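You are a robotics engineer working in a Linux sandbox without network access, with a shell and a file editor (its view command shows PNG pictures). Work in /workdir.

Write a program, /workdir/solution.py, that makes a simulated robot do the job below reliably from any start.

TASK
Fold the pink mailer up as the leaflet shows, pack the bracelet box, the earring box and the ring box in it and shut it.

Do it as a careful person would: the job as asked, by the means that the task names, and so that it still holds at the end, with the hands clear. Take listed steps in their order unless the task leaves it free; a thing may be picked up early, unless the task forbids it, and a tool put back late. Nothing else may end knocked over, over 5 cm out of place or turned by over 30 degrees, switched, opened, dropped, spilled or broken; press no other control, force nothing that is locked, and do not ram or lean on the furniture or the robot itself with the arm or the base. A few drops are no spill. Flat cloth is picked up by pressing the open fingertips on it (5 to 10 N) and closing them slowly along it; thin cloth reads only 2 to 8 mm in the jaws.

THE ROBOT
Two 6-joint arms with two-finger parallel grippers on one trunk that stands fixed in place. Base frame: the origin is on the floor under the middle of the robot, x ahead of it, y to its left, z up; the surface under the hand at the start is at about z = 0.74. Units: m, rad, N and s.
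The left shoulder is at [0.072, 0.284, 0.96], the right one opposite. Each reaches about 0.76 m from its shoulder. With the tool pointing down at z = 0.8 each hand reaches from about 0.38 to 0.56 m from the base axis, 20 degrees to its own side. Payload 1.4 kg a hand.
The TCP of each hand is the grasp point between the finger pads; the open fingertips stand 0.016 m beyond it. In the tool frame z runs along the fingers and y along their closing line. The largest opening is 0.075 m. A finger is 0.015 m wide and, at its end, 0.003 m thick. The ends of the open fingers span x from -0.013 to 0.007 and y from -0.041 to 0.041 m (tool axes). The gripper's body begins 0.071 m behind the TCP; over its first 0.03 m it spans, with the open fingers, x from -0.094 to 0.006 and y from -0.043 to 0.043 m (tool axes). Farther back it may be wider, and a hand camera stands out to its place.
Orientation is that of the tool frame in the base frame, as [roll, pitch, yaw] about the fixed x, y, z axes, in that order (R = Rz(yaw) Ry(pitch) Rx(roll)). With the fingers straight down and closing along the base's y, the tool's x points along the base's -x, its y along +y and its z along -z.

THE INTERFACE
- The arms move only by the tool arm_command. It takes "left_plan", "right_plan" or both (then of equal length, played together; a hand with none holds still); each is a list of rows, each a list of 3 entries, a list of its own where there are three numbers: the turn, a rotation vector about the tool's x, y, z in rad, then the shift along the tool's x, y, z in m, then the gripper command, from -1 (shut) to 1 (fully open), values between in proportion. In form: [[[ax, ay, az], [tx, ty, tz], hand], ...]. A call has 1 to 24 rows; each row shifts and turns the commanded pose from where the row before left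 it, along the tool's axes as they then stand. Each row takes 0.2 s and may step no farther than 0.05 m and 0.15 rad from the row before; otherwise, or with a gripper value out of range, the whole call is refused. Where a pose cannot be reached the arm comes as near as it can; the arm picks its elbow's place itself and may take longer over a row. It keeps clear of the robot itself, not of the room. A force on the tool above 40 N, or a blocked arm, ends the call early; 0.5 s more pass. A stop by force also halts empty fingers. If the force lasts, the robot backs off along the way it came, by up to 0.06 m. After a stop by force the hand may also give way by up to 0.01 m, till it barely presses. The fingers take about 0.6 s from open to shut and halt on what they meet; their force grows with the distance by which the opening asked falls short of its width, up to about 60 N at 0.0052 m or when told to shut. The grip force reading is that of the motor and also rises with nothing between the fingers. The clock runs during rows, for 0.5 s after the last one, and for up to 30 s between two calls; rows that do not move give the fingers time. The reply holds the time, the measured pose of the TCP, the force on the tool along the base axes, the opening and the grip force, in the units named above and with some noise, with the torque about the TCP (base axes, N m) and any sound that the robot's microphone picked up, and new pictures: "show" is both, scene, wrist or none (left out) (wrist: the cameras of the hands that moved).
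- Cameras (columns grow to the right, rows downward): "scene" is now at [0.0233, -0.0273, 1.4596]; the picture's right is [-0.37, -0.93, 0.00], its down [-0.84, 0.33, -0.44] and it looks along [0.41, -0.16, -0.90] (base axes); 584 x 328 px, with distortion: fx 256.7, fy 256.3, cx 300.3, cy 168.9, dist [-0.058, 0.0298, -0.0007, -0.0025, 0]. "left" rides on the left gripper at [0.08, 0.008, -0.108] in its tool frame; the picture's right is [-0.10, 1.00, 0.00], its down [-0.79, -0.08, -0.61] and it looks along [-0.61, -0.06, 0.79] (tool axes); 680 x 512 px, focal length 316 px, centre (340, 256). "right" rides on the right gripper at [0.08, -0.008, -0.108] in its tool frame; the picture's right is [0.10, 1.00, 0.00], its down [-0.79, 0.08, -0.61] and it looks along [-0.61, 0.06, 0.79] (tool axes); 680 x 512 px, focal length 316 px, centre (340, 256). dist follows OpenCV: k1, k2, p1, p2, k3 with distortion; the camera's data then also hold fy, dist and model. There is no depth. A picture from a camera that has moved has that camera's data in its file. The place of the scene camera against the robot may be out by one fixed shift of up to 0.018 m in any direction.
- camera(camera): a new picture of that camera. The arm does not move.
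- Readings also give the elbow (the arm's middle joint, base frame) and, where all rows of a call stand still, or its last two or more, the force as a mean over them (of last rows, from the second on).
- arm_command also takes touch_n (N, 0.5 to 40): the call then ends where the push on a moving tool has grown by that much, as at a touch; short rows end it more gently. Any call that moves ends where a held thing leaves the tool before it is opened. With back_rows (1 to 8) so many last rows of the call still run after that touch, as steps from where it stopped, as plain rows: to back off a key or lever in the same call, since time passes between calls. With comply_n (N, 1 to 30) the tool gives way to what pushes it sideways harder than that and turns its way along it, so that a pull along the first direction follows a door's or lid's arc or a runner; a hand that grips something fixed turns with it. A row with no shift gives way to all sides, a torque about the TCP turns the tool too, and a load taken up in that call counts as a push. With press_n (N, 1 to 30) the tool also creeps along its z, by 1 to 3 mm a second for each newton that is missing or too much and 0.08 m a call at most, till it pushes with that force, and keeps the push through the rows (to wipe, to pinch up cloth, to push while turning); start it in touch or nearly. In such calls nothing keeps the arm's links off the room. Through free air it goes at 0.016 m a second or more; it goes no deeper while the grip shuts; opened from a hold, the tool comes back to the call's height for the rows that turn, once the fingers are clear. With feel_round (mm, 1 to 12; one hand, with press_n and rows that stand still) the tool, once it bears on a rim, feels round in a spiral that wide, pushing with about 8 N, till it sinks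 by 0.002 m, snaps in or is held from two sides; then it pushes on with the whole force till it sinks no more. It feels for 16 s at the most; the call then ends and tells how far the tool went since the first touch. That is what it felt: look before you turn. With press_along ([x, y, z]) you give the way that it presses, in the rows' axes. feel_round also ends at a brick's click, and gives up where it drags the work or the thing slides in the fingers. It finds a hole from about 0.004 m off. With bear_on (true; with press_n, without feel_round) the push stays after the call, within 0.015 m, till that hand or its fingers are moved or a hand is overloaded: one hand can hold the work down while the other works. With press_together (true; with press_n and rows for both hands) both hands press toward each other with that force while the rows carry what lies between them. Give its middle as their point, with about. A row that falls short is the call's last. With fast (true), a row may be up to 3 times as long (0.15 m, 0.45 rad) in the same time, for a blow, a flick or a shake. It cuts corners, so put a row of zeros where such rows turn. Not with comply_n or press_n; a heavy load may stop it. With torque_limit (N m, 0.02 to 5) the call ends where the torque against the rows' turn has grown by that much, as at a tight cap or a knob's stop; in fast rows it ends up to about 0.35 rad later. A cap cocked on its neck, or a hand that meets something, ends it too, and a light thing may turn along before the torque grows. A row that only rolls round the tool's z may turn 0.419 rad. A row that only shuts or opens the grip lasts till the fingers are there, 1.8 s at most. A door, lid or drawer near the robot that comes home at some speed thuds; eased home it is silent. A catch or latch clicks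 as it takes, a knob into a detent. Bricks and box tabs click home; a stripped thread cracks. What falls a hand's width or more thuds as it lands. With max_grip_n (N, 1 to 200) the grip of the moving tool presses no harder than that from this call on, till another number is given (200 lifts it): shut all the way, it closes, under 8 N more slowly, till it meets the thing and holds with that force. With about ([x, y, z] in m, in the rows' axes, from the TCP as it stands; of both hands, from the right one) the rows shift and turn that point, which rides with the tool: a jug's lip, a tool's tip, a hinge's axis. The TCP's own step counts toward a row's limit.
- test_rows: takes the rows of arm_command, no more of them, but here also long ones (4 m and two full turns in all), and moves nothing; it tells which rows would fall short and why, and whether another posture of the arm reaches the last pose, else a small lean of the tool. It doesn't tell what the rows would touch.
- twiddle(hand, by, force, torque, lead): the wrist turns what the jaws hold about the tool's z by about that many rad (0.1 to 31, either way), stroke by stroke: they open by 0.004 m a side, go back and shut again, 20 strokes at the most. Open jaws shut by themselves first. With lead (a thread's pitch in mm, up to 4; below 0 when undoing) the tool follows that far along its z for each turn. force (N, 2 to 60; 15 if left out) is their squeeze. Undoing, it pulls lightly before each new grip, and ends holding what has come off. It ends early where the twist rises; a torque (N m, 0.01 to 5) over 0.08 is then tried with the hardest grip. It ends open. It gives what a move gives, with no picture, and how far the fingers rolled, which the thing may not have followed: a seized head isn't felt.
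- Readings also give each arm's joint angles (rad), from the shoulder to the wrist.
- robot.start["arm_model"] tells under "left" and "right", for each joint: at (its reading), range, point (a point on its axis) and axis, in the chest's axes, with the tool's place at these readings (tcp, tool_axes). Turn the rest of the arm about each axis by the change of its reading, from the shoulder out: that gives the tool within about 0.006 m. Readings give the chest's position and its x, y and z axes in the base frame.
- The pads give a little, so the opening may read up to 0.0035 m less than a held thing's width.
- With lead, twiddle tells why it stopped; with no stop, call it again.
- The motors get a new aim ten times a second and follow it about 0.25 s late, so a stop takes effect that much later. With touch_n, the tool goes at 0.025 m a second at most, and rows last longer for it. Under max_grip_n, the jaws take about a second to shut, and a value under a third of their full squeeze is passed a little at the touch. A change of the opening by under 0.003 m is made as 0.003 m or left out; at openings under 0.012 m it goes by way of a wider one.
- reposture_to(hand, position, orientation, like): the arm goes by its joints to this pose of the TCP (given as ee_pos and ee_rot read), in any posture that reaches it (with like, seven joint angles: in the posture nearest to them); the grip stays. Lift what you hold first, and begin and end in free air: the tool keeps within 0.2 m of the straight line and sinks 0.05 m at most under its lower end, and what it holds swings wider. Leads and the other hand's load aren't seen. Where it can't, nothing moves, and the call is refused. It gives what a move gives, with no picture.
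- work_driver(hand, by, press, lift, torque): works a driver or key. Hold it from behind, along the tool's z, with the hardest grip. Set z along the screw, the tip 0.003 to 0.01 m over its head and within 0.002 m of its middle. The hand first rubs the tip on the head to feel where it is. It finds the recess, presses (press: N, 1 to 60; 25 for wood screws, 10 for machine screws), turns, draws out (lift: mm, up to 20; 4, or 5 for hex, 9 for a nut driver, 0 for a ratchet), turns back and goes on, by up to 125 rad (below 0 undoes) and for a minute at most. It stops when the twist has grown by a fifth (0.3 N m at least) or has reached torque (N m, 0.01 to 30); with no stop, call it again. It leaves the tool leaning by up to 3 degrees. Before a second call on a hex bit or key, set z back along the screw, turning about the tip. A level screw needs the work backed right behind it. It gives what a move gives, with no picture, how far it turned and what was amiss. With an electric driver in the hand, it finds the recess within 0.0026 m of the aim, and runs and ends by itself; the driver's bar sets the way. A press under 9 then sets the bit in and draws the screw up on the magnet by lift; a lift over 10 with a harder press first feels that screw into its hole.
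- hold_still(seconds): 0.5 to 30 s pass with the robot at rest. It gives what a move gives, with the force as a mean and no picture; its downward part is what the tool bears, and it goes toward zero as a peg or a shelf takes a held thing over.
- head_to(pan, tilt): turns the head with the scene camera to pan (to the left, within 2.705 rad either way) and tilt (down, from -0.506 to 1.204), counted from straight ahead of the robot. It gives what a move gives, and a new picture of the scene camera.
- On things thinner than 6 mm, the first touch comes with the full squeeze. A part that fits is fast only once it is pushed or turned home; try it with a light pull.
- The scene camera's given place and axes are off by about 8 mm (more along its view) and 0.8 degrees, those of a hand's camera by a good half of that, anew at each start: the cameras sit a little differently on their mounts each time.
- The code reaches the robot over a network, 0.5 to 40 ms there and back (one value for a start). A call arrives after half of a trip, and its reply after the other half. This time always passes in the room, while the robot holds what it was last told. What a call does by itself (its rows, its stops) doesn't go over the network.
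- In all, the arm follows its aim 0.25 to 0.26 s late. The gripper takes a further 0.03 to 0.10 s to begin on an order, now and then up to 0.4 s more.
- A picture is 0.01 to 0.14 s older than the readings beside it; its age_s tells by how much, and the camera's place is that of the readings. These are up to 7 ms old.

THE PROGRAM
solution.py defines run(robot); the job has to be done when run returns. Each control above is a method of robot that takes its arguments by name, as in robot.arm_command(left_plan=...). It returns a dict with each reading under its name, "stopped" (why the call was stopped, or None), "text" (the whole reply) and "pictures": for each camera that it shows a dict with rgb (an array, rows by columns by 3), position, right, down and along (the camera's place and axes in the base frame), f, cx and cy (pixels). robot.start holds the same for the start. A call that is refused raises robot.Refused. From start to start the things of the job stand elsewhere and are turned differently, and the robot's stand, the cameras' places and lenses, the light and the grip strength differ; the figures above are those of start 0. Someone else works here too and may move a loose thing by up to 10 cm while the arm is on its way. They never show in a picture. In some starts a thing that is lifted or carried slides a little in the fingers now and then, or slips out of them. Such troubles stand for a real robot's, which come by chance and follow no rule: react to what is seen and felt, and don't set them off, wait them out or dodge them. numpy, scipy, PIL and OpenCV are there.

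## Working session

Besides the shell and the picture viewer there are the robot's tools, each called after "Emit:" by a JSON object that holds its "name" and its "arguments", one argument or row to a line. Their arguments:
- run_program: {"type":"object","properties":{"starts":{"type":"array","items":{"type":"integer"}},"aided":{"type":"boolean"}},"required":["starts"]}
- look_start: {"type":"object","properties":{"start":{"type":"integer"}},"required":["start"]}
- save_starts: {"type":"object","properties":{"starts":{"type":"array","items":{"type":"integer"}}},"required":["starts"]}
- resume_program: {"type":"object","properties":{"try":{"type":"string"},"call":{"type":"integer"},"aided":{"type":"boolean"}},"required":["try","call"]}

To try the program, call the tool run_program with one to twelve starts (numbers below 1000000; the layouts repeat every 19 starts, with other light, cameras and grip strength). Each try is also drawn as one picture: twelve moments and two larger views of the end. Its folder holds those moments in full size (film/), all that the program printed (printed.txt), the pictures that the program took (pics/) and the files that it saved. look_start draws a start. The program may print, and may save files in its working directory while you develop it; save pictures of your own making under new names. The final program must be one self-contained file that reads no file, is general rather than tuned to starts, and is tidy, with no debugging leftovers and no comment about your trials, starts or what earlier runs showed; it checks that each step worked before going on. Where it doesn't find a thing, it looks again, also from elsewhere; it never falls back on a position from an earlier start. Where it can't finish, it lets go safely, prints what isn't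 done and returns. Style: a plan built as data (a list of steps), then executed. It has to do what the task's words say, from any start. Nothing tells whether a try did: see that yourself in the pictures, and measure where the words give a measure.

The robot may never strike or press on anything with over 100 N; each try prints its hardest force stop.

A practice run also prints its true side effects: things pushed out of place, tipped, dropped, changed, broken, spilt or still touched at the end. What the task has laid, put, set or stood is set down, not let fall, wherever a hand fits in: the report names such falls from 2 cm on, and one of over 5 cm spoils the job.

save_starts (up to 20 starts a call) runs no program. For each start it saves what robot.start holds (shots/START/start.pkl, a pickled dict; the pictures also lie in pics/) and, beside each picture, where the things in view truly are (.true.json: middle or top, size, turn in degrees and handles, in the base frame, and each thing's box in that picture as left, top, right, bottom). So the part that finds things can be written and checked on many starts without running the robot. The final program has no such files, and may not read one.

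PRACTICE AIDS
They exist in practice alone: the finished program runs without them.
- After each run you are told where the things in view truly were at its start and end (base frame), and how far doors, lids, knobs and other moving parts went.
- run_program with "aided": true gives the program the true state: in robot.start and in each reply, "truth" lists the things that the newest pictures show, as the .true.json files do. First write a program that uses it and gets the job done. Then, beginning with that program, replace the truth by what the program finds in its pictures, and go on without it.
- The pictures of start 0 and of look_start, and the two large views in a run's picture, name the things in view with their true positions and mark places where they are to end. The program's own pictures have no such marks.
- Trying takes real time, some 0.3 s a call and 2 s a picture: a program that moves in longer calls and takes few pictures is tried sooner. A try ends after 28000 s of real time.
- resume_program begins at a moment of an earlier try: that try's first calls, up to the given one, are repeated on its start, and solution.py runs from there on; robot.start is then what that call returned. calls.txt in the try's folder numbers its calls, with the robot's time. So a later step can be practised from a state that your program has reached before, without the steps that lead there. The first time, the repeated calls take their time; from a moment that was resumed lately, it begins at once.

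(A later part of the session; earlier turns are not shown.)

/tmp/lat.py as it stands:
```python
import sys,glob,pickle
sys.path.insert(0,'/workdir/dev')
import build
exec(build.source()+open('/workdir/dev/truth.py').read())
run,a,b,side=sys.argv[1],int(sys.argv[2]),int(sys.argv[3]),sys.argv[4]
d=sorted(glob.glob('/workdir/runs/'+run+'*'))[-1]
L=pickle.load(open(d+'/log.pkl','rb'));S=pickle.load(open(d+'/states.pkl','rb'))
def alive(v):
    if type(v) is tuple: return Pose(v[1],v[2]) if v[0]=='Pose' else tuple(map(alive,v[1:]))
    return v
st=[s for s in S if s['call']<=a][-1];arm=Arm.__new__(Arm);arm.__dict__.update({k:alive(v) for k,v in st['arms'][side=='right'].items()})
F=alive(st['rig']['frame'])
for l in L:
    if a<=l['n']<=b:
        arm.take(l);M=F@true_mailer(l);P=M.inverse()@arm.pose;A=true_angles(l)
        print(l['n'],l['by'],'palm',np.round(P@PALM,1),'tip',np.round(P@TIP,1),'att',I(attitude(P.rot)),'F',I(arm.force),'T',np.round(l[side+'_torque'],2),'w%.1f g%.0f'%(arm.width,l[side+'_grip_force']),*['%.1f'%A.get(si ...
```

```bash
cd /workdir; cat dev/h_real.py; cat dev/truth.py; cat dev/rep.py; cat dev/build.py
```

```text
# ---- aided harness
LAST=99;RESCUE=True
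OUT=open('dev.txt','w');LOG=[];STATES=[]
def say(*a): print(*a,file=OUT,flush=True)
STD=('time_s','_ee_','_wrist_force','_torque','_width','_grip_force','_joint angles','_elbow','chest','head pan','joints allow','still pressing','stops so far','mean force')
def extra(o): return ' | '.join(l[:110] for l in o['text'].split('\n') if not any(s in l.split(':')[0] for s in STD))
def plain(v):
    if isinstance(v,Pose): return ('Pose',v.at,v.rot)
    if type(v) is tuple: return ('tuple',*map(plain,v))
    return v
def alive(v):
    if type(v) is tuple: return Pose(v[1],v[2]) if v[0]=='Pose' else tuple(map(alive,v[1:]))
    return v
def caller():
    f=sys._getframe(2)
    while f.f_code.co_name in('go','move','call','dwell','resync','bear','overbend','<listcomp>','load','stand_by','look_from'): f=f.f_back
    return f.f_code.co_name
def safe(f):
    def g(*a,**k):
        try: return f(*a,**k)
        except Exception: say(traceback.format_exc())
    return g
class Dev(Rig):
    n=0;frame=Pose();truth={};o={};index=0;time=0;A={}
    def state(s,full=True):
        return dict(call=s.n,index=s.index,arms=[{k:plain(v) for k,v in a.__dict__.items()} for a in s.arms],things={t.name:(plain(t.pose),dict(t.angles)) for t in(s.mailer,*s.boxes.values())},
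            rig={k:plain(set(v) if isinstance(v,set) else v) for k,v in ((k,getattr(s,k)) for k in('scene_mount','table_front','loose','packed','clicks','frame')+('bare_table',)*full)})
    def restore(s,d):
        s.n=d['call'];s.index=d['index']
        for a,x in zip(s.arms,d['arms']): a.__dict__.update({k:alive(v) for k,v in x.items()})
        for t in(s.mailer,*s.boxes.values()): t.pose,t.angles=alive(d['things'][t.name][0]),d['things'][t.name][1]
        s.__dict__.update({k:alive(v) for k,v in d['rig'].items()})
    def call(s,name,**k):
        o=super().call(name,**k);s.n+=1;s.time=o.get('time_s',s.time)
        if o.get('pictures') and o.get('truth'): s.o=o;s.A={**s.A,**true_angles(o)}
        d={a:b for a,b in o.items() if a not in('pictures','arm_model')};d.update(n=s.n,name=name,by=caller(),cams=list(o.get('pictures') or()))
        if d['cams']: d['state']=s.state(False)
        LOG.append(d);M=s.mailer.pose or BASE;arms=[a for a in s.arms if a.side+'_plan' in k or k.get('hand')==a.side]
        say('    %d %.0fs %s %s'%(s.n,s.time,d['by'],name[:4] if name!='arm_command' else ''),*['%s(%s) F(%s) w%.1f g%.0f'%(a.side[0],I(M.inverse()@(a.pose@TIP)),I(a.force),a.width,o[a.side+'_grip_force']) for a in arms],'+'.join(c[0] for c in d['cams']),extra(o),'::',(lambda T:xyy(T) if T else '')(true_mailer(o)),fmt({n:a for n,a in true_angles(o).items() if abs(a-s.mailer.angles[n])>4}))
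        return o
    @safe
    def compare(s,tag,rescue=True):
        T=true_mailer(s.o);now=true_angles(s.o)
        if T is None: return say('  ',tag,'M',xyy(s.mailer.pose),fmt(s.mailer.angles))
        e=(s.frame@T).change_to(s.mailer.pose)[[0,1,5]];bad={n:a for n,a in now.items() if abs(a-s.mailer.angles[n])>10}
        say('  ',tag,'#%d'%s.n,'M',xyy(T),'err',e,' '.join('%s=%.0f%s'%(short(n),a,'%+.0f'%(s.mailer.angles[n]-a) if abs(s.mailer.angles[n]-a)>2.5 else '') for n,a in sorted(now.items()) if max(abs(a),abs(s.mailer.angles[n]))>2.5),'| '+fmt({n:a for n,a in s.mailer.angles.items() if n not in now and n in s.loose}),'OFF'*bool(bad or np.abs(e).max()>6))
        if rescue and RESCUE:
            if np.abs(e).max()>6: s.mailer.pose=s.frame@T
            s.mailer.angles.update(bad)
    @safe
    def boxes_off(s,boxes):
        for b in boxes:
            T=true_box(s.o,b.name)
            if T is None or b.pose is None: say('     ',b.name,b.pose and xyy(b.pose),T and xyy(T));continue
            e=(s.frame@T).change_to(b.pose)[[0,1,5]];e[2]=(e[2]+45)%90-45
            if len(boxes)==1 or np.abs(e[:2]).max()>14: say('     ',b.name,xyy(T),'in mailer',xyy((true_mailer(s.o) or BASE).inverse()@T),'err',e)
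    def survey(s,expected=()):
        t=time.process_time()
        try: views=super().survey(expected)
        except Trouble as x:
            say('   SURVEY FAILED',x)
            if not(RESCUE and true_mailer(s.o)): raise
            views=None
        s.compare('survey %.0fs'%(time.process_time()-t));s.boxes_off(s.loose_boxes());s.save();return views
    def approach(s,arm,spot): super().approach(arm,spot);s.compare('approach')
    @safe
    def save(s):
        STATES.append(s.state());pickle.dump(STATES,open('states.pkl','wb'));pickle.dump(LOG,open('log.pkl','wb'))
_look_at=look_at
def look_at(rig,arm,box,spot,frame):
    try: _look_at(rig,arm,box,spot,frame)
    finally: rig.boxes_off([box])
def logged(step):
    def action(rig):
        say('%4.0fs #%d [%d] %s (try %d)'%(rig.time,rig.n,rig.index,step.name,rig.attempt))
        try: step.action(rig)
        except Trouble as t: say('   TROUBLE',t);raise
        if step.action is get_bearings:
            T=true_mailer(rig.o)
            if T: rig.frame=rig.mailer.pose@T.inverse();say('   frame',T.change_to(rig.mailer.pose)[[0,1,5]])
            say('   front',rig.table_front,'L',rig.left.errors,'R',rig.right.errors)
    return step._replace(action=action,needs=[logged(x) for x in step.needs])
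def run(robot):
    rig=Dev(robot)
    if STATE: rig.restore(pickle.loads(base64.b64decode(STATE)))
    first=rig.index
    try:
        for rig.index,step in enumerate(make_plan()):
            if first<=rig.index<=LAST: carry_out(rig,logged(step))
        print('done')
    except Trouble as t: say('STOPPED',t);print('STOPPED',t);rig.let_go()
    except Exception: say(traceback.format_exc());print('CRASH',traceback.format_exc()[-300:])
    rig.save();say('end %.0fs'%rig.time)
import pickle, base64, time, traceback, sys
np.set_printoptions(precision=1,suppress=True,linewidth=200)
SHORT={'left':'L','right':'R','front':'f','back':'b','ear':'e','wall':'','outer':'o','inner':'i','top':'t','lid':'lid','wing':'w','tuck':'tuck','flap':''}
def short(n): return ''.join(SHORT[w] for w in n.split()).replace('lidw','w')
def true_angles(o): return {t['name'][12:]:t['now'] for t in o.get('truth',[]) if 'now' in t and t['name'].startswith('pink mailer ')}
def true_mailer(o):
    d={t['name']:t for t in o.get('truth',[])}
    if 'pink mailer' not in d: return None
    m=d['pink mailer'];A=[0];B=[complex(*m['centre'][:2])*1e3]
    for k,v in {'left outer wall':93.3j,'right outer wall':-93.3j,'front wall':-56.6,'back wall':56.6}.items():
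        if 'pink mailer '+k in d: A.append(v);B.append(complex(*d['pink mailer '+k]['pivot'][:2])*1e3)
    a=np.array(A,complex);b=np.array(B);r=((b-b.mean())*(a-a.mean()).conj()).sum()+2e4*np.exp(1j*np.radians(m['yaw']+90));r/=abs(r);c=b.mean()-r*a.mean()
    return on_table(c.real,c.imag,np.degrees(np.angle(r)))
def true_box(o,name):
    return next((on_table(*(1e3*np.array(t['centre'][:2])),t['yaw']) for t in o.get('truth',[]) if t['name']==name),None)
def I(v): return ','.join('%d'%round(x) for x in v)
def xyy(p): return I((*p.at[:2],p.yaw))
def fmt(A): return ' '.join(sorted('%s=%.0f'%(short(n),a) for n,a in A.items() if abs(a)>1.5))
# offline replay of the pictures of an aided run
import sys,glob,pickle,json,os,build
_s=open('/workdir/dev/h_real.py').read().replace("open('dev.txt','w')","sys.stdout")
exec(compile(build.source()+open('/workdir/dev/truth.py').read()+_s,'sol','exec'))
class Bot:
    start=pickle.load(open('/workdir/shots/13/start.pkl','rb'))
def pic(f):
    d=json.load(open(f+'.json'));d['rgb']=cv2.imread(f+'.png')[...,::-1].copy();return d
def load(run):
    d=sorted(glob.glob('/workdir/runs/'+run+'*'))[-1];L=[l for l in pickle.load(open(d+'/log.pkl','rb')) if l['cams']]
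    N=sorted({int(os.path.basename(f).split('_')[0]) for f in glob.glob(d+'/pics/*.png')}-{0})
    N=N[-len(L):] if len(N)>len(L) else N
    for l,k in zip(L,N): l['files']={c:'%s/pics/%03d_%s'%(d,k,c) for c in l['cams']}
    return {l['n']:l for l in L}
def at_call(l):
    rig=Dev(Bot);rig.restore(pickle.loads(pickle.dumps(l['state'])));P={c:pic(f) for c,f in l['files'].items()};rig.o=l
    V=rig.views(dict(pictures=P))
    for v,c in zip(V,[c for c in('scene','left','right') if c in P]): v.rgb=P[c]['rgb'];v.cam=c
    return rig,V
def overlay(things,V,size=(452,340)):
    ims=[]
    for v in V:
        im=v.rgb[...,::-1].copy();sc=im.shape[0]<400
        if sc: im=cv2.resize(im[70:250,180:420],None,fx=2,fy=2,interpolation=cv2.INTER_CUBIC)
        for M in things:
            if M.pose is None: continue
            e=M.edges(v,list(M.unfold(M.angles,M.pose).values()));px=(e.pixels-(179.5,69.5))*2 if sc else e.pixels
            if not len(px): continue
            for p,o,k in zip(px,e.open,M.contrast(v,e,2)[0].max(1)>.5): cv2.circle(im,tuple(np.clip(p,-99,999).astype(int)),1,((0,255,0) if o else (255,255,0)) if k else (255,0,0),-1)
        ims.append(cv2.resize(im if sc else im[::-1,::-1],size,interpolation=cv2.INTER_AREA))
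    return np.hstack(ims)
#!/usr/bin/env python3
# build.py final | aided [run=NNN call=N] [LAST=..] [RESCUE=..] : write solution.py
import sys,glob,pickle,base64,py_compile,re,zlib
def source(): return ''.join(open(f).read() for f in sorted(glob.glob('/workdir/src/?_*.py')))
if __name__=='__main__':
    s=source();kw=dict(a.split('=',1) for a in sys.argv[2:])
    if sys.argv[1]!='final':
        state=None
        if 'run' in kw:
            d=sorted(glob.glob('/workdir/runs/'+kw.pop('run')+'*'))[-1];S=pickle.load(open(d+'/states.pkl','rb'));c=int(kw.pop('call'));state=next(x for x in S if x['call']==c)
            if 'index' in kw: state['index']=int(kw.pop('index'))
            print(d.split('/')[-1],state['call'],state['index'])
        s+='\nSTATE=%r\n'%(state and base64.b64encode(zlib.compress(pickle.dumps(state))))+open('/workdir/dev/truth.py').read()+open('/workdir/dev/h_real.py').read().replace('base64.b64decode(STATE)','__import__("zlib").decompress(base64.b64decode(STATE))')
        s+=''.join('%s=%s\n'%x for x in kw.items())
    open('/workdir/solution.py','w').write(s);py_compile.compile('/workdir/solution.py',doraise=True)
```

```bash
cd /workdir; sed -i "s|d=sorted(glob.glob('/workdir/runs/'+run+'\*'))\[-1\]|d='/workdir/runs/'+run|" /tmp/lat.py; sed -i "s|d=sorted(glob.glob('/workdir/runs/'+run+'\*'))\[-1\];|d=sorted(glob.glob('/workdir/runs/'+run+'*'))[0];|" dev/rep.py; sed -i "s|kw.pop('run')+'\*'))\[-1\]|kw.pop('run')+'*'))[0]|" dev/build.py; for a in "071_start1 234 245 right" "071_start1 254 277 left" "071_start6 264 274 right" "071_start6 283 290 left" "071_start16 239 249 right"; do echo $a; python3 /tmp/lat.py $a | cut -c1-190; done
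```

```text
071_start1 234 245 right
234 latch palm [-49.4 -91.4  53.6] tip [ 13.1 -89.5   6.6] att 2,-49,-1 F 10,5,28 T [-0.4  1.9  0. ] w9.1 g7 90.0 67.9 112.1 b82
235 latch palm [-50.4 -90.7  53.3] tip [ 12.2 -89.    6.5] att 2,-49,-1 F 10,2,32 T [-0.4  2.3  0.1] w8.7 g24 90.0 68.3 111.7 b82
236 latch palm [-48.5 -90.8  53.8] tip [ 13.9 -88.6   6.6] att 2,-48,0 F 5,0,27 T [-0.3  1.7  0. ] w12.5 g0 90.0 69.6 108.8 b82
237 latch palm [-49.2 -91.5  53.1] tip [ 13.1 -89.4   5.9] att 2,-48,0 F 9,4,31 T [-0.4  2.   0. ] w12.5 g0 89.9 69.8 108.5 b82
238 latch palm [-47.9 -90.7  53.9] tip [ 14.4 -88.7   6.7] att 2,-48,0 F 5,0,26 T [-0.3  1.1 -0.1] w9.9 g5 89.8 69.4 109.3 b82
239 latch palm [-49.4 -90.4  53.4] tip [ 13.  -89.    6.3] att 1,-49,-1 F 9,4,29 T [-0.3  2.  -0.1] w9.9 g4 89.8 69.4 109.3 b82
240 latch palm [-49.3 -90.1  53.3] tip [ 13. -89.   6.] att 1,-48,-1 F 2,0,30 T [-0.1  1.1  0.1] w8.7 g25 89.9 70.5 109.6 b83
241 latch palm [-49.2 -89.9  52.6] tip [ 12.8 -88.8   4.9] att 1,-48,-1 F 6,1,28 T [-0.3  1.7 -0.1] w12.5 g0 90.0 78.2 101.0 b83
242 latch palm [-49.8 -90.3  51.8] tip [ 12.2 -89.3   4.1] att 1,-48,-1 F 8,3,29 T [-0.3  1.8 -0.1] w12.5 g0 89.9 82.2 98.2 b83
243 latch palm [-39.8 -86.   62.8] tip [ 20.9 -86.9  13.5] att -1,-47,-1 F 1,1,-2 T [ 0.   0.1 -0.1] w12.5 g0 89.5 92.0 87.3 b87
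244 latch palm [-37.7 -88.8 159.8] tip [ 20.7 -92.1 107.9] att -3,-44,-2 F 0,0,-4 T [ 0.1 -0.1 -0.1] w74.9 g0 89.5 91.9 87.4 b87
245 survey palm [ -18.  -232.6  213.7] tip [ -15.3 -201.8  141.9] att 23,2,-3 F -6,0,-1 T [-0.1 -0.  -0. ] w0.0 g40 89.5 91.9 87.4 b0
071_start1 254 277 left
254 roll_side palm [-10.2 272.6  49.3] tip [ -5.  209.5   3.4] att -54,1,-1 F 4,3,-4 T [ 0.1 -0.  -0.1] w0.0 g38 0.0 0.5 18.3 b88
255 roll_side palm [-32.  154.8 144.5] tip [ -1.3 112.8  86.1] att -34,-20,5 F 4,1,-1 T [-0.1  0.1 -0.1] w63.5 g1 78.7 7.9 33.1 b88
256 roll_side palm [-37.4 105.7 124.2] tip [ 7.3 81.3 64.9] att -20,-31,5 F 1,0,2 T [-0.   0.1 -0.1] w66.9 g0 90.4 33.6 47.1 b0
257 roll_over palm [-41.5  85.6  81.1] tip [20.2 80.6 33.3] att -4,-48,2 F -2,2,4 T [-0.2 -0.  -0.1] w34.6 g1 88.1 88.3 57.4 b0
258 roll_over palm [-36.   85.3  73.5] tip [26.1 83.3 25.9] att -2,-48,0 F -3,1,4 T [-0.5  0.1 -0.2] w20.9 g28 89.6 90.1 72.9 b0
259 latch palm [-36.9  84.9  71.8] tip [26.  84.6 25.3] att 0,-49,1 F -8,5,11 T [-0.4  0.1 -0.2] w17.9 g22 90.3 78.8 88.3 b0
260 latch palm [-39.9  88.5  61.7] tip [23.3 87.9 15.7] att -1,-50,1 F -2,-2,16 T [-0.1  0.1 -0.1] w14.1 g8 89.4 71.8 102.1 b0
261 latch palm [-42.5  89.6  59. ] tip [20.4 89.  12.5] att -1,-49,1 F 0,2,24 T [-0.1  1.2 -0.1] w13.7 g8 89.4 71.8 102.1 b0
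262 latch palm [-44.2  91.6  56.4] tip [18.4 90.8  9.6] att -1,-49,1 F 6,-5,24 T [0.7 2.2 0.5] w11.8 g20 89.6 70.1 105.9 b0
263 latch palm [-45.   92.4  54.9] tip [17.4 91.6  7.8] att -1,-49,1 F 6,-9,28 T [0.8 2.5 0.7] w11.0 g19 89.6 69.9 106.6 b0
264 latch palm [-45.6  92.4  54.5] tip [17.  91.8  7.5] att -1,-49,1 F 6,-7,32 T [0.7 2.9 0.5] w10.6 g23 89.7 70.0 107.3 b0
265 latch palm [-45.4  91.4  55.1] tip [17.  90.7  7.8] att -1,-48,1 F 0,1,27 T [-0.3  1.4 -0.2] w12.2 g3 90.0 69.6 107.7 b0
266 latch palm [-45.8  91.6  54.7] tip [16.8 90.5  7.8] att -1,-49,1 F 2,0,29 T [-0.2  1.5 -0.1] w12.2 g3 89.8 70.0 107.4 b0
267 latch palm [-45.8  91.5  54.6] tip [16.8 90.1  7.8] att -1,-49,1 F 1,0,28 T [-0.3  1.5 -0.5] w11.0 g14 90.4 69.1 108.2 b0
268 latch palm [-45.5  92.1  54.6] tip [17.  90.7  7.6] att -1,-49,1 F 1,1,30 T [-0.3  1.4 -0.4] w11.0 g13 90.3 69.2 108.3 b0
269 latch palm [-46.   91.5  54.9] tip [16.5 89.9  8. ] att -1,-49,0 F 1,2,30 T [-0.3  1.3 -0.5] w10.6 g24 90.3 69.2 108.4 b0
270 latch palm [-45.8  91.2  55. ] tip [16.5 90.   7.8] att -1,-48,1 F 2,0,31 T [ 0.   1.6 -0.1] w13.3 g0 89.7 70.0 107.6 b0
271 latch palm [-45.   91.4  55.4] tip [17.4 90.5  8.2] att -1,-49,1 F 0,0,26 T [-0.1  1.4 -0.1] w13.3 g0 89.7 70.0 107.7 b0
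272 latch palm [-45.4  91.9  54.8] tip [17.1 91.   7.8] att -1,-49,1 F 3,-2,29 T [-0.2  1.5 -0.4] w11.0 g12 90.4 69.1 108.5 b0
273 latch palm [-45.5  92.   54.8] tip [17.  90.9  7.8] att -1,-49,1 F 2,-1,30 T [-0.2  1.5 -0.4] w11.0 g11 90.4 69.1 108.6 b0
274 latch palm [-45.1  92.2  55.2] tip [17.4 90.9  8. ] att -1,-49,0 F -1,2,28 T [-0.3  0.9 -0.4] w10.3 g24 90.4 69.1 108.7 b0
275 latch palm [-35.9  88.3  68.3] tip [26.4 88.1 20.9] att 0,-48,0 F 4,-4,-6 T [ 0.  -0.2  0.1] w8.7 g27 90.0 70.4 109.7 b0
276 latch palm [-37.  102.  168.5] tip [ 24.9 101.9 120.6] att 0,-48,0 F -1,0,-3 T [-0.1 -0.1  0.1] w74.9 g0 89.9 69.4 109.1 b88
277 pinned palm [-36.5 101.7 168.7] tip [ 25.4 101.6 120.8] att 0,-48,0 F 0,0,-4 T [ 0.  -0.   0.1] w74.9 g0 89.9 69.4 109.1 b0
071_start6 264 274 right
264 latch palm [-49.8 -92.   54.6] tip [ 13.3 -92.8   8.3] att -1,-49,-1 F 2,0,27 T [-0.2  1.7  0. ] w8.4 g55 90.0 68.2 111.8 b82
265 latch palm [-49.6 -92.8  54.5] tip [ 13.3 -93.8   7.9] att -1,-49,-1 F 4,3,28 T [-0.3  1.7 -0. ] w8.7 g25 90.0 68.6 111.4 b82
266 latch palm [-50.  -92.2  54. ] tip [ 12.9 -92.9   7.5] att -1,-49,-1 F 4,2,31 T [-0.5  1.8 -0.1] w12.5 g0 89.9 69.4 107.1 b82
267 latch palm [-49.6 -91.5  54.5] tip [ 13.3 -92.4   8. ] att -1,-49,-1 F 4,3,27 T [-0.4  1.6 -0.1] w12.5 g0 89.9 69.7 106.7 b82
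268 latch palm [-45.1 -91.7  63.3] tip [ 21.1 -89.2  21.7] att 2,-54,0 F -1,-1,9 T [-0.2  0.5 -0.1] w9.6 g2 89.9 71.4 108.7 b83
269 latch palm [-50.2 -94.2  53.4] tip [ 12.9 -93.1   7.2] att 1,-49,1 F 1,0,27 T [-0.1 -0.1  0. ] w8.4 g56 89.9 72.5 107.7 b83
270 latch palm [-50.2 -95.2  52.8] tip [ 13.  -93.9   6.8] att 1,-50,1 F 6,3,29 T [-0.2  0.7 -0.1] w8.4 g57 89.9 72.7 107.6 b83
271 latch palm [-50.2 -94.7  52.7] tip [ 13.1 -93.5   6.7] att 1,-50,1 F 4,1,30 T [-0.1  0.5 -0.1] w8.7 g25 89.9 73.3 106.9 b83
272 latch palm [-52.  -95.7  51.8] tip [ 10.5 -94.5   4.7] att 1,-49,1 F 9,1,31 T [-0.2  1.7 -0.1] w11.9 g0 89.9 83.9 96.6 b84
273 latch palm [-42.9 -88.5  63. ] tip [ 17.6 -88.8  13.4] att 0,-46,1 F 4,3,-1 T [-0.   0.2 -0.1] w11.9 g0 89.5 86.1 93.2 b87
274 latch palm [-40.7 -81.5 160.6] tip [ 17.4 -86.7 108.6] att -4,-44,-3 F 2,1,-4 T [ 0.  -0.1 -0. ] w75.1 g0 89.5 86.1 93.2 b87
071_start6 283 290 left
283 pinned palm [-15.2 251.8 220.8] tip [ -9.6 218.7 150.1] att -25,0,-1 F -4,0,0 T [ 0.1 -0.   0. ] w0.0 g41 nan nan nan b88
284 roll_side palm [-10.5 272.1  50.4] tip [ -5.9 209.1   4.3] att -54,1,-1 F 2,1,-4 T [ 0.1 -0.  -0.1] w0.0 g41 0.0 0.5 17.6 b88
285 roll_side palm [-33.8 150.  143.3] tip [ -2.6 109.9  83.8] att -33,-20,5 F 3,1,-1 T [-0.   0.  -0.1] w63.2 g0 82.8 7.4 31.3 b0
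286 roll_side palm [-38.8 105.2 122.9] tip [ 5.7 80.7 63.4] att -20,-31,5 F -3,2,5 T [-0.   0.1 -0.1] w67.0 g0 90.4 35.6 46.1 b0
287 roll_over palm [-42.7  86.   79.4] tip [19.  81.  31.6] att -4,-48,2 F -3,2,5 T [-0.2  0.  -0.1] w34.5 g0 88.5 92.1 54.7 b0
288 roll_over palm [-38.9  85.4  71.8] tip [23.4 84.  24.5] att -1,-48,1 F -2,0,4 T [-0.4  0.2 -0.2] w20.3 g26 89.7 87.5 76.4 b0
289 latch palm [-39.3  86.2  69.8] tip [23.8 87.1 23.6] att 1,-49,2 F -9,4,15 T [-0.1  0.2 -0.1] w14.5 g14 90.4 71.6 100.3 b0
290 latch palm [-44.2  87.6  61.6] tip [18.9 87.1 15.4] att -1,-49,2 F 3,-2,12 T [-0.  -0.1 -0.1] w13.6 g8 89.5 71.3 102.8 b0
071_start16 239 249 right
239 latch palm [-49.5 -92.4  55.8] tip [ 12.8 -92.2   8.5] att 0,-48,0 F 2,-2,25 T [-0.1  0.6  0.1] w9.0 g10 90.0 67.3 112.6 b82
240 latch palm [-50.2 -93.1  55.5] tip [ 12.4 -92.1   8.7] att 1,-49,0 F 10,2,25 T [-0.2  1.6  0. ] w9.0 g10 90.0 68.0 112.0 b82
241 latch palm [-51.4 -93.3  54.6] tip [ 11.2 -92.5   7.7] att 1,-49,0 F 6,0,30 T [-0.2  1.8  0.1] w8.7 g26 90.0 68.2 111.8 b82
242 latch palm [-50.7 -93.2  54.4] tip [ 11.9 -92.3   7.6] att 1,-49,0 F 6,2,30 T [-0.3  1.6 -0.1] w12.4 g0 90.0 69.8 107.8 b82
243 latch palm [-50.7 -92.   54.6] tip [ 11.7 -91.2   7.4] att 1,-48,0 F 5,0,29 T [-0.3  1.6 -0.1] w12.4 g0 89.9 70.0 107.7 b82
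244 latch palm [-50.7 -92.7  54.2] tip [ 11.5 -92.5   6.8] att 0,-48,-1 F 9,3,26 T [-0.2  1.4 -0.1] w9.6 g0 90.0 75.8 104.4 b83
245 latch palm [-51.4 -92.8  53. ] tip [ 10.7 -92.6   5.4] att 0,-48,-1 F 11,3,26 T [-0.3  1.6 -0.1] w9.6 g3 89.6 85.4 95.2 b86
246 latch palm [-43.8 -89.8  62.9] tip [ 21.  -90.1  19. ] att 0,-51,-2 F -1,0,6 T [-0.1  0.4 -0. ] w8.7 g55 89.7 88.4 92.1 b87
247 latch palm [-39.2 -88.5  67.3] tip [ 22.5 -89.4  19.2] att -1,-48,0 F 0,1,-3 T [ 0.1 -0.2 -0.1] w8.7 g55 90.1 88.4 92.1 b87
248 latch palm [ -40.2 -102.5  162.3] tip [  19.1 -102.6  111.3] att 0,-45,1 F 0,1,-4 T [ 0.1 -0.1 -0.1] w75.0 g0 89.5 86.9 92.4 b0
249 survey palm [ -16.1 -245.7  216.1] tip [ -13.7 -214.   144.6] att 24,3,0 F 2,0,1 T [-0.1  0.1  0. ] w0.0 g41 89.5 86.9 92.4 b0
```

```bash
cd /workdir; cat dev/h_local.py; ls dev; cat dev/all.sh
```

```text
#!/usr/bin/env python3
# h_local.py key=value...: the program on my own model, seeing by truth.  layout=k first=i last=j
import sys,os,time,pickle,numpy as np
import sim,build,lay2
G={'__name__':'sol'};exec(compile(build.source()+open('/workdir/dev/truth.py').read(),'sol','exec'),G);globals().update({k:v for k,v in G.items() if k[0]!='_'})
Arm.SAG=np.zeros(6)
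kw=dict(layout=13,first=1,last=99,verbose=0,gsm=4e-7,muf=.6,views=((200,30),),front=185,noise=0,state=None,snap=())
for a in sys.argv[1:]:
    k,v=a.split('=',1);kw[k]=eval(v)
O={k:kw.pop(k) for k in('layout','first','last','verbose','views','front','noise','state','snap')}
m,b=lay2.layout(O['layout']);b={n:v or (420,330,20) for n,v in b.items()};b.update(kw.pop('put',{}))
SIDE={s+k:v for s in('left','right') for k,v in {' inner wall':95,' outer wall':89,' wall top':84,' front ear':90,' back ear':90}.items()}
PRE={'tray':dict(mailer=(380,0,0),latched=('right','left'),rest={'right lid wing':14,'back wall':88,'lid':-15,'front wall':88,**SIDE}),
     'ears':dict(mailer=(400,0,0),rest={'right lid wing':18,'back wall':79,'lid':-15,'front wall':83,'right inner wall':20,'left inner wall':20,'right front ear':85,'left front ear':85,'right back ear':85,'left back ear':85}),
     'lips':dict(mailer=(310,0,-10),rest={'right lid wing':17,'right inner wall':18,'left inner wall':18}),None:dict(mailer=m)}[O['state']]
kw={**PRE,**kw,'rest':{**PRE.get('rest',{}),**kw.get('rest',{})}}
robot=sim.Sim(boxes=[(BOXES[n],(*v[:2],740+BOXES[n][2]/2,v[2])) for n,v in b.items()],**kw)
HAND=np.r_[np.concatenate([f*(1,g,1)+(0,g*20,0) for f in sim.FING for g in(1,-1)]),sim.box(-94,6,-47,47,-85,-62),sim.box(60,115,-30,30,-145,-90)]
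LOW=[];rng=np.random.default_rng(kw.get('seed',0))
class Local(Rig):
    touch=set()
    def see(s):
        o=robot.reply();s.mailer.pose=true_mailer(o).nudged(O['noise']*rng.normal(size=6)*(1,1,0,0,0,.3));s.mailer.angles.update({n:a+O['noise']*rng.normal() for n,a in true_angles(o).items()})
        for n,bx in s.boxes.items(): bx.pose=true_box(o,n)
    def views(s,reply): return [None]
    def track(s,views,expected): s.see();return True
    def approach(s,arm,spot): s.go(arm,spot,WAIT)
    def find(s,thing): s.see()
    def interpolate(s,ways,frame,step,twist):
        rows,aims=super().interpolate(ways,frame,step,twist)
        for a in rows:
            for p,op in rows[a]:
                P=HAND.copy();P[:-16,1]+=np.sign(P[:-16,1])*(op/2-20);w=(s.mailer.pose.inverse()@p)@P;LOW.extend((STEP,*x) for x in w[w[:,2]<26])
        return rows,aims
    def move(s,ways,*k,show=None,**kw):
        o=super().move(ways,*k,show='x' if any(x in STEP for x in O['snap']) else None,**kw);t=robot.contacts()
        if O['verbose']:
            f=sys._getframe(1)
            while f.f_code.co_name in('go','move'): f=f.f_back
            print('   ',f.f_code.co_name,*['%s(%s) F(%s) w%.0f'%(a.side[0],I(s.mailer.pose.inverse()@(a.pose@TIP)),I(a.force),a.width) for a in ways],fmt(true_angles(o)),t,*([xyy(true_mailer(o).inverse()@true_box(o,n)) for n in s.packed] if O['verbose']>1 else []))
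        s.touch|={x.split(':')[0] for x in t.split() if 'KEEP' in x or '!' in x or 'box' in x or any(p in x for p in('cam','wrist','motor','bar','fore','upper'))}
        return o
Thing.search=lambda *a,**k:False
def look_at(rig,arm,box,spot,frame):
    rig.go(arm,spot,WAIT,frame=frame);box.pose=true_box(robot.reply(),box.name)
G['look_at']=look_at
def logged(step):
    def action(rig):
        global STEP;STEP=step.name;t=robot.d.time
        try: step.action(rig)
        finally:
            o=robot.reply();print('%4.0f %3.0fs %s: M%s'%(t,robot.d.time-t,step.name,xyy(true_mailer(o))),fmt({n:a for n,a in true_angles(o).items() if not(rig.latched(n.split()[0]) if n.split()[0] in SIDES and 'wing' not in n else 0)}),*sorted(rig.touch),*([xyy(true_mailer(o).inverse()@true_box(o,n) if 'pack' in STEP else true_box(o,n)) for n in BOXES] if 'box' in STEP else []),flush=True);rig.touch=set()
    return step._replace(action=action,needs=[logged(x) for x in step.needs])
os.chdir('/tmp');STEP='';rig=Local(robot);rig.table_front=O['front'];rig.bare_table=((MAP[...,0]>O['front'])&(MAP[...,0]<560)&(MAP[...,1]<415)&(MAP[...,1]>-540)).astype(np.uint8);rig.see();rig.survey()
t0=time.time()
try:
    for i,step in enumerate(make_plan()):
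        if O['first']<=i<=O['last']: carry_out(rig,logged(step))
except Trouble as t: print('STOPPED',t)
finally:
    if robot.shots: robot.picture(O['views'])
    pickle.dump(LOW,open('/tmp/low.pkl','wb'));print('end %.0fs real %.0fs'%(robot.d.time,time.time()-t0))
all.sh
ana.py
arm1.py
arm2.py
arm3.py
arm4.py
ba.py
ba2.py
build.py
col.py
col2.py
core.py
crop.py
devlib.py
dry.py
e1.py
e10.py
e11.py
e12.py
e13.py
e14.py
e15.py
e16.py
e17.py
e18.py
e19.py
e2.py
e20.py
e21.py
e22.py
e23.py
e24.py
e25.py
e26.py
e27.py
e28.py
e29.py
e3.py
e30.py
e31.py
e32.py
e33.py
e34.py
e35.py
e36.py
e37.py
e38.py
e39.py
e4.py
e5.py
e6.py
e7.py
e8.py
e9.py
ed.py
f2
f3
f4
flt
folds.py
folds_old1.py
folds_old2.py
folds_old3.py
folds_old4.py
folds_old5.py
folds_old6.py
g1.py
g2.py
g3.py
g4.py
geo.py
geo1.py
h_dry.py
h_local.py
h_real.py
handpic.py
keep.py
kin.py
l1.py
l10.py
l11.py
l12.py
l2.py
l3.py
l4.py
l5.py
l6.py
l7.py
l8.py
l9.py
lay.py
lay2.py
lg.py
lib0.py
loc.py
mk.py
mk.sh
mont.py
panels.py
r1.py
reach.py
rect.py
rep.py
sim.py
stiff.py
sv.sh
t1.py
t2.py
t3.py
t4.py
t5.py
t6.py
t7.py
t8.py
tip1.py
tops.py
tr.py
truth.py
v1.py
v2.py
v3.py
v4.py
v5.py
vis0.py
#!/bin/bash
# all.sh "layouts" args...
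L=$1; shift
for k in $L; do echo $k; done | xargs -P2 -I{} sh -c 'f=185; case {} in 2|3|4|6|11|12|13|18) f=250;; esac; ./h_local.py layout={} front=$f '"$*"' > /tmp/all_{}.txt 2>&1'
for k in $L; do echo "== $k"; cat /tmp/all_$k.txt; done
```

```bash
cd /workdir; sed -n '/#251 /,/#283 /p' runs/071_start16/dev.txt | cut -c1-220 | grep -v latch; grep -n "survey\b.*M " runs/071_start16/dev.txt | cut -c1-200 | sed -n 4,20p;  sed -n '/#283 /,/#311 /p' runs/071_start16/dev.txt | cut -c1-220 | head -12
```

```text
   survey 9s #251 M 415,-11,7 err [-2.3 -0.7 -0.2] Lbe=84 Lfe=85+3 Li=24 Rbe=90 Rfe=90 Ri=92+7 Rw=16 Ro=90 Rt=87-7 | b=86 f=83 lid=-15 
    252 702s pinned  r(-10,-37,4) F(1,0,8) w0.0 g42   :: 415,-11,7 Ri=92 Rt=87 f=88
    253 704s pinned  r(-10,-37,4) F(-4,-3,14) w0.0 g41   :: 415,-11,7 Ri=92 Rt=87 f=88
    254 707s roll_side  l(-7,209,4) F(1,1,-2) w0.0 g39   :: 415,-11,7 Ri=92 Rt=87 f=88
    255 713s roll_side  l(-1,110,83) F(-3,1,0) w65.1 g0   :: 415,-11,7 Ri=92 Rt=87 f=88
    256 715s roll_side  l(7,84,64) F(1,0,3) w66.7 g0   :: 415,-10,7 Ri=92 Rt=87 f=88
    257 719s roll_over  l(17,89,30) F(-3,4,2) w34.7 g0   :: 415,-10,7 Ri=92 Rt=87 f=88
    258 722s roll_over  l(25,90,24) F(-1,1,3) w2.5 g29   :: 415,-10,7 Lbe=90 Ri=92 Rt=87 f=88
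    277 748s pinned  r(-9,-50,96) F(2,2,-3) w0.0 g41   :: 415,-8,9 Ri=93 Rt=87 f=91
    278 749s pinned repo r(-9,-50,96) F(2,1,0) w0.0 g41   :: 415,-8,9 Ri=93 Rt=87 f=91
    279 753s survey  l(-10,215,151) F(-6,-2,-1) w0.0 g42 r(-10,-214,150) F(-4,0,0) w0.0 g41 s+r+l  :: 415,-8,9 Ri=93 Rt=87
   survey 9s #279 M 415,-8,9 err [-0.9 -0.4  0.1] Lbe=84 Lfe=85+7 Li=23+27 Lo=1+3 Lt=-1-32 Rbe=90 Ri=93+7 Rw=16 Ro=90 Rt=87-7 | b=86 f=84 lid=-15 OFF
 753s #279 [11] slide the mailer into place (try 0)
    280 767s slide_by_wall  r(-13,-90,37) F(0,0,0) w9.0 g33   :: 415,-7,9 Ri=94 Rt=87 f=91
    281 769s tow  r(-42,-73,38) F(-1,-1,1) w9.0 g34   :: 397,2,1 Ri=94 Rt=87 f=91
    282 770s slide_by_wall  r(-46,-90,99) F(-1,-2,-2) w40.0 g0   :: 397,2,0 Ri=94 Rt=86 f=91
    283 773s survey  l(-10,216,151) F(1,1,0) w0.0 g42 r(-10,-216,151) F(2,1,1) w0.0 g42 s+r+l  :: 397,2,0 Lfe=85 Ri=94 Rt=86
   survey 1s #283 M 397,2,0 err [-1.6 -0.5  0.3] Lbe=84 Lfe=85+6 Li=23 Rbe=90 Ri=94+6 Rw=16 Ro=90 Rt=86-6 | b=86 f=82 lid=-15 
69:   survey 1s #55 M 314,-30,-10 err [-0.8 -0.4 -0.1] Ri=20+4 |  
85:   survey 1s #68 M 306,-28,-11 err [-0.9 -0.9 -0.1] Li=12 Ri=20 |  
101:   survey 2s #81 M 304,-25,-12 err [-1.2 -0.4  0.1] Li=23 Ri=20 |  
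113:   survey 2s #90 M 307,-22,-11 err [-1.3 -0.4 -0. ] Li=23 Ri=20 |  
125:   survey 2s #99 M 309,-19,-10 err [-0.9 -0.4 -0. ] Li=23 Ri=20 |  
139:   survey 2s #110 M 313,-21,-11 err [-1.6 -0.2  0.3] Li=23 Ri=20 Rw=3 |  
155:   survey 2s #123 M 312,-23,-10 err [-1.3 -0.6  0.1] Li=23 Ri=20 Rw=20 |  
168:   survey 2s #134 M 312,-26,-10 err [-1.7 -0.3  0.3] Li=23 Ri=20 Rw=22 | f=17 
180:   survey 3s #144 M 315,-29,-10 err [-2.  -0.   0.1] Li=23 Ri=20 Rw=22 | b=24 f=18 
192:   survey 5s #154 M 317,-30,-10 err [-2.3 -0.4  0.1] Li=23 Ri=20 Rw=22 | b=76 f=18 lid=-16 
205:   survey 1s #165 M 403,-2,-1 err [-2.  -1.   0.3] Li=25 Ri=20+3 Rw=22 | b=75 f=18 lid=-16 
217:   survey 3s #175 M 415,-8,7 err [-2.  -0.8  0. ] Li=24 Ri=19 Rw=22 | Rbe=-2 b=71 f=82 lid=-16 
230:   survey 2s #186 M 416,-8,7 err [-2.7 -0.7  0. ] Li=24 Rbe=84 Ri=19 Rw=22 | b=69 f=82 lid=-16 
243:   survey 3s #197 M 415,-8,7 err [-1.8 -0.8 -0.1] Li=24 Rbe=84 Rfe=86 Ri=19 Rw=21 | b=70 f=81 lid=-17 
256:   survey 3s #208 M 415,-8,7 err [-1.7 -0.6 -0. ] Lbe=84 Li=24 Rbe=84 Rfe=86 Ri=19 Rw=21 | b=67 f=81 lid=-17 
269:   survey 2s #219 M 416,-8,7 err [-2.2 -0.4 -0.1] Lbe=84 Lfe=85 Li=24 Rbe=84 Rfe=86 Ri=19 Rw=21 | b=67 f=83 lid=-17 
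303:   survey 9s #251 M 415,-11,7 err [-2.3 -0.7 -0.2] Lbe=84 Lfe=85+3 Li=24 Rbe=90 Rfe=90 Ri=92+7 Rw=16 Ro=90 Rt=87-7 | b=86 f=83 lid=-15 
   survey 1s #283 M 397,2,0 err [-1.6 -0.5  0.3] Lbe=84 Lfe=85+6 Li=23 Rbe=90 Ri=94+6 Rw=16 Ro=90 Rt=86-6 | b=86 f=82 lid=-15 
 773s #283 [11] roll the left side wall over and latch it (try 1)
    284 778s pinned  r(-10,-39,5) F(3,0,10) w0.0 g43   :: 397,2,0 Lfe=85 Ri=94 Rt=86 f=91
    285 780s pinned  r(-11,-39,4) F(2,-1,12) w0.0 g42   :: 397,2,0 Lfe=85 Ri=94 Rt=86 f=91
    286 784s roll_side  l(-7,210,5) F(-4,-2,2) w0.0 g42   :: 397,2,0 Lfe=85 Ri=94 Rt=86 f=91
    287 789s roll_side  l(-2,110,83) F(1,0,-1) w65.1 g0   :: 397,2,0 Lfe=85 Ri=94 Rt=86 f=91
    288 791s roll_side  l(6,83,65) F(1,0,4) w66.0 g0   :: 397,2,0 Lfe=85 Ri=94 Rt=86 f=91
    289 796s roll_over  l(16,89,30) F(-2,4,2) w35.0 g0   :: 397,2,0 Lfe=85 Ri=94 Rt=86 f=91
    290 799s roll_over  l(24,90,25) F(2,-2,0) w2.5 g29   :: 397,2,0 Ri=94 Rt=86 f=91
    291 800s latch  l(24,91,20) F(0,-1,3) w13.3 g0   :: 397,2,0 Lfe=85 Ri=94 Rt=86 f=91
    292 802s latch  l(12,98,7) F(-2,1,21) w13.6 g1   :: 397,2,0 Lfe=85 Ri=94 Rt=86 f=91
    293 803s latch  l(12,101,5) F(-2,1,25) w13.6 g1   :: 397,2,0 Lfe=85 Ri=94 Rt=86 f=91
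```

```bash
cd /workdir; sed -n '/#120 \[/,/#165 \[/p' runs/071_start4/dev.txt | cut -c1-200; sed -n '/#283 \[/,/#309 \[/p' runs/071_start1/dev.txt | cut -c1-200
```

```text
 279s #120 [3] crease the front wall (try 0)
    121 288s pinned  l(-80,44,6) F(-2,3,13) w0.0 g37   :: 323,-30,-8 
    122 290s pinned  l(-80,44,6) F(-1,7,14) w0.0 g37   :: 323,-30,-8 
    123 293s lift_by_wing  r(184,-140,20) F(-5,1,2) w35.0 g0   :: 323,-30,-8 
    124 294s lift_by_wing  r(183,-108,18) F(6,-1,-2) w35.0 g0   :: 323,-31,-8 
    125 297s lift_by_wing  r(183,-108,19) F(0,0,0) w2.3 g34   :: 323,-31,-8 Rw=35
    126 302s lift_by_wing  r(54,-108,211) F(-5,2,-1) w2.3 g34   :: 286,-23,-4 Lo=-5 Rw=42
    127 306s lift_by_wing  r(165,-103,69) F(-8,2,2) w2.3 g34   :: 307,-25,-6 Rw=37 b=-5 f=-21
    128 307s lift_by_wing  r(175,-153,77) F(0,2,-2) w30.3 g0   :: 292,-26,-6 Rw=19 f=-9
    129 309s pinned  l(-81,65,86) F(0,0,-3) w0.0 g37   :: 310,-29,-9 Rw=19 f=-6
    130 310s pinned repo l(-81,65,86) F(0,0,0) w0.0 g37   :: 310,-29,-9 Rw=19 f=-6
    131 314s survey  l(-9,214,150) F(-5,-1,0) w0.0 g38 r(-9,-216,150) F(-3,0,-1) w0.0 g38 s+r+l  :: 310,-29,-9 Rw=19
   survey 2s #131 M 310,-29,-9 err [ 1.1 -0.4  0.4] Li=14 Ri=23 Rw=19 | f=-3 
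 314s #131 [3] slide the mailer into place (try 0)
    132 321s pinned  l(-3,49,5) F(1,0,9) w0.0 g37   :: 310,-28,-9 
    133 324s pinned  l(-3,49,5) F(0,2,13) w0.0 g37   :: 310,-28,-9 
    134 325s slide_by_flap  r(-1,-218,52) F(-2,1,3) w30.0 g0  right hand out of reach, approached as far as the arm can: row 5 (row 5: the arm would meet the robot's body;  :: 310,-29,-9 
   TROUBLE a hand fell short of its way
    135 327s let_go  l(-5,81,73) F(0,-1,-4) w0.0 g37   :: 310,-29,-9 
    136 328s let_go repo l(-5,81,72) F(1,1,-1) w0.0 g38   :: 310,-29,-9 
    137 330s let_go  r(1,-269,104) F(1,0,-3) w44.0 g0   :: 310,-29,-9 
    138 331s let_go repo r(1,-269,104) F(0,0,1) w44.0 g0   :: 310,-29,-9 
    139 333s let_go  l(-7,113,141) F(-1,0,-4) w0.0 g37   :: 310,-29,-9 
    140 334s let_go repo l(-7,114,141) F(0,0,-1) w0.0 g38   :: 310,-29,-9 
    141 336s let_go  r(3,-322,157) F(-2,4,0) w58.0 g0   :: 310,-29,-9 
    142 337s let_go repo r(3,-322,157) F(-1,1,0) w58.0 g0   :: 310,-29,-9 
    143 342s survey  l(-9,215,150) F(2,-1,1) w0.0 g37 r(-10,-214,150) F(3,-3,0) w0.0 g42 s+r+l  :: 310,-29,-9 
   survey 1s #143 M 310,-29,-9 err [ 0.3 -0.4  0.2] Li=14 Ri=23 Rw=19 | f=-2 
 342s #143 [3] slide the mailer into place (try 1)
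    144 347s pinned  r(-5,-50,5) F(-4,-5,14) w0.0 g42   :: 310,-29,-9 
    145 350s pinned  r(-5,-50,6) F(-2,-4,10) w0.0 g43   :: 310,-29,-9 
    146 351s slide_by_flap  l(-1,220,17) F(0,0,2) w30.0 g0   :: 310,-29,-9 
    147 353s slide_by_flap  l(0,193,28) F(4,3,-3) w30.0 g0   :: 310,-29,-9 Li=20
    148 355s slide_by_flap  l(0,191,29) F(3,1,0) w2.3 g34   :: 311,-28,-9 Li=31 Lt=6
    149 357s pinned  r(-1,-61,102) F(-1,1,-2) w0.0 g42   :: 310,-28,-9 Li=31 Lt=6
    150 358s pinned repo r(-1,-60,102) F(0,1,-1) w0.0 g42   :: 310,-28,-9 Li=31 Lt=6
    151 362s slide_by_flap  r(-9,-216,150) F(0,1,1) w0.0 g42   :: 310,-28,-9 Li=31 Lt=6
    152 363s tow  l(31,189,31) F(-6,0,2) w2.3 g34   :: 335,-34,-11 Li=30 Lt=6
    153 366s slide_by_flap  l(1,220,77) F(0,-1,-2) w30.3 g0   :: 335,-35,-11 Li=20
    154 368s survey  l(-9,214,150) F(5,1,-1) w0.0 g38 r(-10,-215,149) F(0,1,-3) w0.0 g42 s+r+l  :: 335,-35,-11 Li=20
   survey 3s #154 M 335,-35,-11 err [ 0.1 -3.1  0.1] Li=20+3 Ri=23 Rw=20 | f=-4 
 368s #154 [3] crease the front wall (try 1)
    155 375s pinned  l(-79,43,6) F(-3,5,14) w0.0 g39   :: 335,-35,-11 
    156 377s pinned  l(-80,43,5) F(0,4,19) w0.0 g39   :: 335,-35,-11 
    157 380s lift_by_wing  r(184,-138,21) F(-2,0,3) w35.0 g0   :: 335,-35,-11 
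    158 382s lift_by_wing  r(183,-108,19) F(5,-2,-2) w35.0 g0   :: 335,-35,-11 
    159 384s lift_by_wing  r(184,-107,21) F(5,-2,0) w2.1 g33   :: 335,-35,-11 Rw=35
    160 390s lift_by_wing  r(31,-109,221) F(5,-1,0) w2.1 g34   :: 308,-31,-11 Rw=37 b=7 f=57
    161 394s lift_by_wing  r(177,-108,65) F(-6,2,2) w2.1 g34   :: 335,-35,-11 Rw=36 f=10
    162 395s lift_by_wing  r(177,-153,78) F(0,2,-3) w30.1 g0   :: 335,-35,-11 Rw=26 f=10
    163 397s pinned  l(-75,62,96) F(1,-3,-2) w0.0 g39   :: 335,-36,-11 Rw=26 f=19
    164 397s pinned repo l(-75,62,96) F(0,-1,0) w0.0 g39   :: 335,-36,-11 Rw=26 f=19
    165 402s survey  l(-10,214,151) F(-2,0,0) w0.0 g38 r(-9,-214,150) F(-4,0,0) w0.0 g41 s+r+l  :: 335,-36,-11 Rw=26
   survey 4s #165 M 335,-36,-11 err [ 1.2 -0.1  0.5] Li=20 Ri=23 Rw=26 | f=76 
 402s #165 [4] crease the back wall (try 0)
 750s #283 [12] pack the bracelet box (try 0)
    284 754s look_at  r(44,-398,107) F(-4,2,0) w65.0 g0 r  :: 376,-21,0 Lfe=85
      bracelet box 421,-412,-1 in mailer 44,-392,-1 err [-2.4 -4.3  0.2]
    285 755s look_at  r(39,-397,42) F(0,1,2) w65.0 g0 r  :: 376,-21,0 Lfe=85
      bracelet box 421,-412,-1 in mailer 44,-392,-1 err [-1.2 -4.   0.2]
    286 757s pick_up  r(41,-396,8) F(1,-1,2) w65.0 g0   :: 376,-21,0 Lfe=85
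    287 760s pick_up  r(42,-395,7) F(2,-2,1) w43.7 g19   :: 376,-21,0 Lfe=85
    288 765s move_box  r(1,-38,83) F(-2,-5,0) w43.7 g18   :: 376,-21,0 Ri=90 Rt=89
    289 767s move_box  r(5,0,36) F(-1,0,2) w43.7 g19   :: 376,-21,0 Lfe=85 Ri=90 Rt=89
    290 768s move_box  r(4,0,22) F(-1,-1,2) w43.7 g18   :: 376,-21,0 Lfe=85 Ri=90 Rt=89
    291 769s move_box  r(4,0,14) F(-1,0,2) w43.7 g18   :: 376,-21,0 Lfe=85 Ri=90 Rt=89
    292 770s move_box  r(4,0,13) F(-3,-3,5) w43.7 g19   :: 376,-21,0 Lfe=85 Ri=90 Rt=89
    293 771s move_box  r(4,0,12) F(-2,-2,8) w43.7 g19   :: 377,-20,0 Lfe=85 Ri=90 Rt=89
    294 773s move_box  r(3,-1,38) F(1,0,-3) w51.7 g0   :: 377,-20,0 Lfe=85 Ri=90 Rt=89
    295 774s look_at  r(3,-1,97) F(1,0,-2) w51.7 g0 r  :: 377,-20,0 Lfe=85 Ri=90 Rt=89
      bracelet box 382,-23,1 in mailer 5,-3,1 err [14.6  3.  -0.5]
    296 778s survey  l(-10,215,149) F(0,-1,-3) w0.0 g38 r(-9,-216,150) F(-4,2,-1) w0.0 g29 s+r+l  :: 377,-20,0 Lbe=85 Lfe=85 Ri=90 Rt=89
   survey 1s #296 M 377,-20,0 err [ 0.6 -0.  -0.2] Lbe=85+5 Lfe=85+5 Li=65 Lo=52 Lt=49 Rfe=90 Ri=90+10 Rw=14 Ro=90 Rt=89-9 | b=86 f=87 lid=-13 
 778s #296 [12] pack the bracelet box (try 1)
    297 782s look_at  r(9,-2,108) F(-2,-3,1) w65.0 g0 r  :: 377,-20,0 Ri=90 Rt=89
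      bracelet box 382,-23,1 in mailer 5,-3,1 err [21.3  2.  -0.8]
    298 783s look_at  r(27,-2,43) F(-1,0,2) w65.0 g0 r  :: 377,-20,0 Lbe=85 Lfe=85 Ri=90 Rt=89
      bracelet box None 382,-23,1
   TROUBLE the bracelet box is not where it was
    299 786s let_go  r(-6,-2,110) F(1,0,-2) w74.9 g0   :: 377,-20,0 Lfe=85 Ri=90 Rt=89
    300 787s let_go repo r(-6,-2,110) F(0,1,-2) w74.9 g0   :: 377,-20,0 Lfe=85 Ri=90 Rt=89
    301 789s let_go  r(-39,-1,178) F(-1,-2,-4) w74.9 g0   :: 377,-20,0 Lfe=85 Rt=89
    302 790s let_go repo r(-39,-1,178) F(2,1,2) w74.9 g0   :: 377,-20,0 Lfe=85 Rt=89
    303 793s survey  l(-9,214,148) F(1,0,-2) w0.0 g39 r(-10,-216,151) F(-5,2,0) w0.0 g39 s+r+l  :: 377,-20,0 Lbe=85 Lfe=85 Ri=90 Rt=89
   survey 1s #303 M 377,-20,0 err [ 0.6  0.2 -0.2] Lbe=85+5 Lfe=85+5 Li=65 Lo=52 Lt=49 Rfe=90 Ri=90+10 Rw=14 Ro=90 Rt=89-9 | b=86 f=87 lid=-13 
      bracelet box None 382,-23,1
 793s #303 [12] pack the bracelet box (try 2)
    304 796s find  l(-118,401,218) F(5,1,2) w74.5 g0 r(-123,-359,220) F(2,-1,2) w74.9 g0 s+r+l  :: 377,-20,0 Lbe=85 Lfe=85 Ri=90 Rt=89
    305 800s look_at  r(7,-1,107) F(-4,-4,0) w64.6 g0 r  :: 377,-20,0 Ri=90 Rt=89
      bracelet box 382,-23,1 in mailer 5,-3,1 err [21.6  2.1 -0.8]
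    306 802s look_at  r(27,-1,43) F(-2,-2,2) w64.6 g0 r  :: 377,-20,0 Lbe=85 Lfe=85 Ri=90 Rt=89
      bracelet box None 382,-23,1
   TROUBLE the bracelet box is not where it was
    307 804s let_go  r(-6,-1,111) F(1,0,-3) w74.9 g0   :: 377,-20,0 Lfe=85 Ri=90 Rt=89
    308 805s let_go repo r(-6,-1,111) F(1,0,0) w74.9 g0   :: 377,-20,0 Lfe=85 Ri=90 Rt=89
    309 808s survey  l(-9,216,149) F(0,0,-1) w0.0 g37 r(-10,-216,150) F(-7,1,1) w0.0 g40 s+r+l  :: 377,-20,0 Lbe=85 Lfe=85 Ri=90 Rt=89
   survey 1s #309 M 377,-20,0 err [ 0.5  0.1 -0.2] Lbe=85+5 Lfe=85+5 Li=65 Lo=52 Lt=49 Rfe=90 Ri=90+10 Rw=14 Ro=90 Rt=89-9 | b=86 f=87 lid=-13 
      bracelet box None 382,-23,1
 808s #309 [12] pack the bracelet box (try 3)
```

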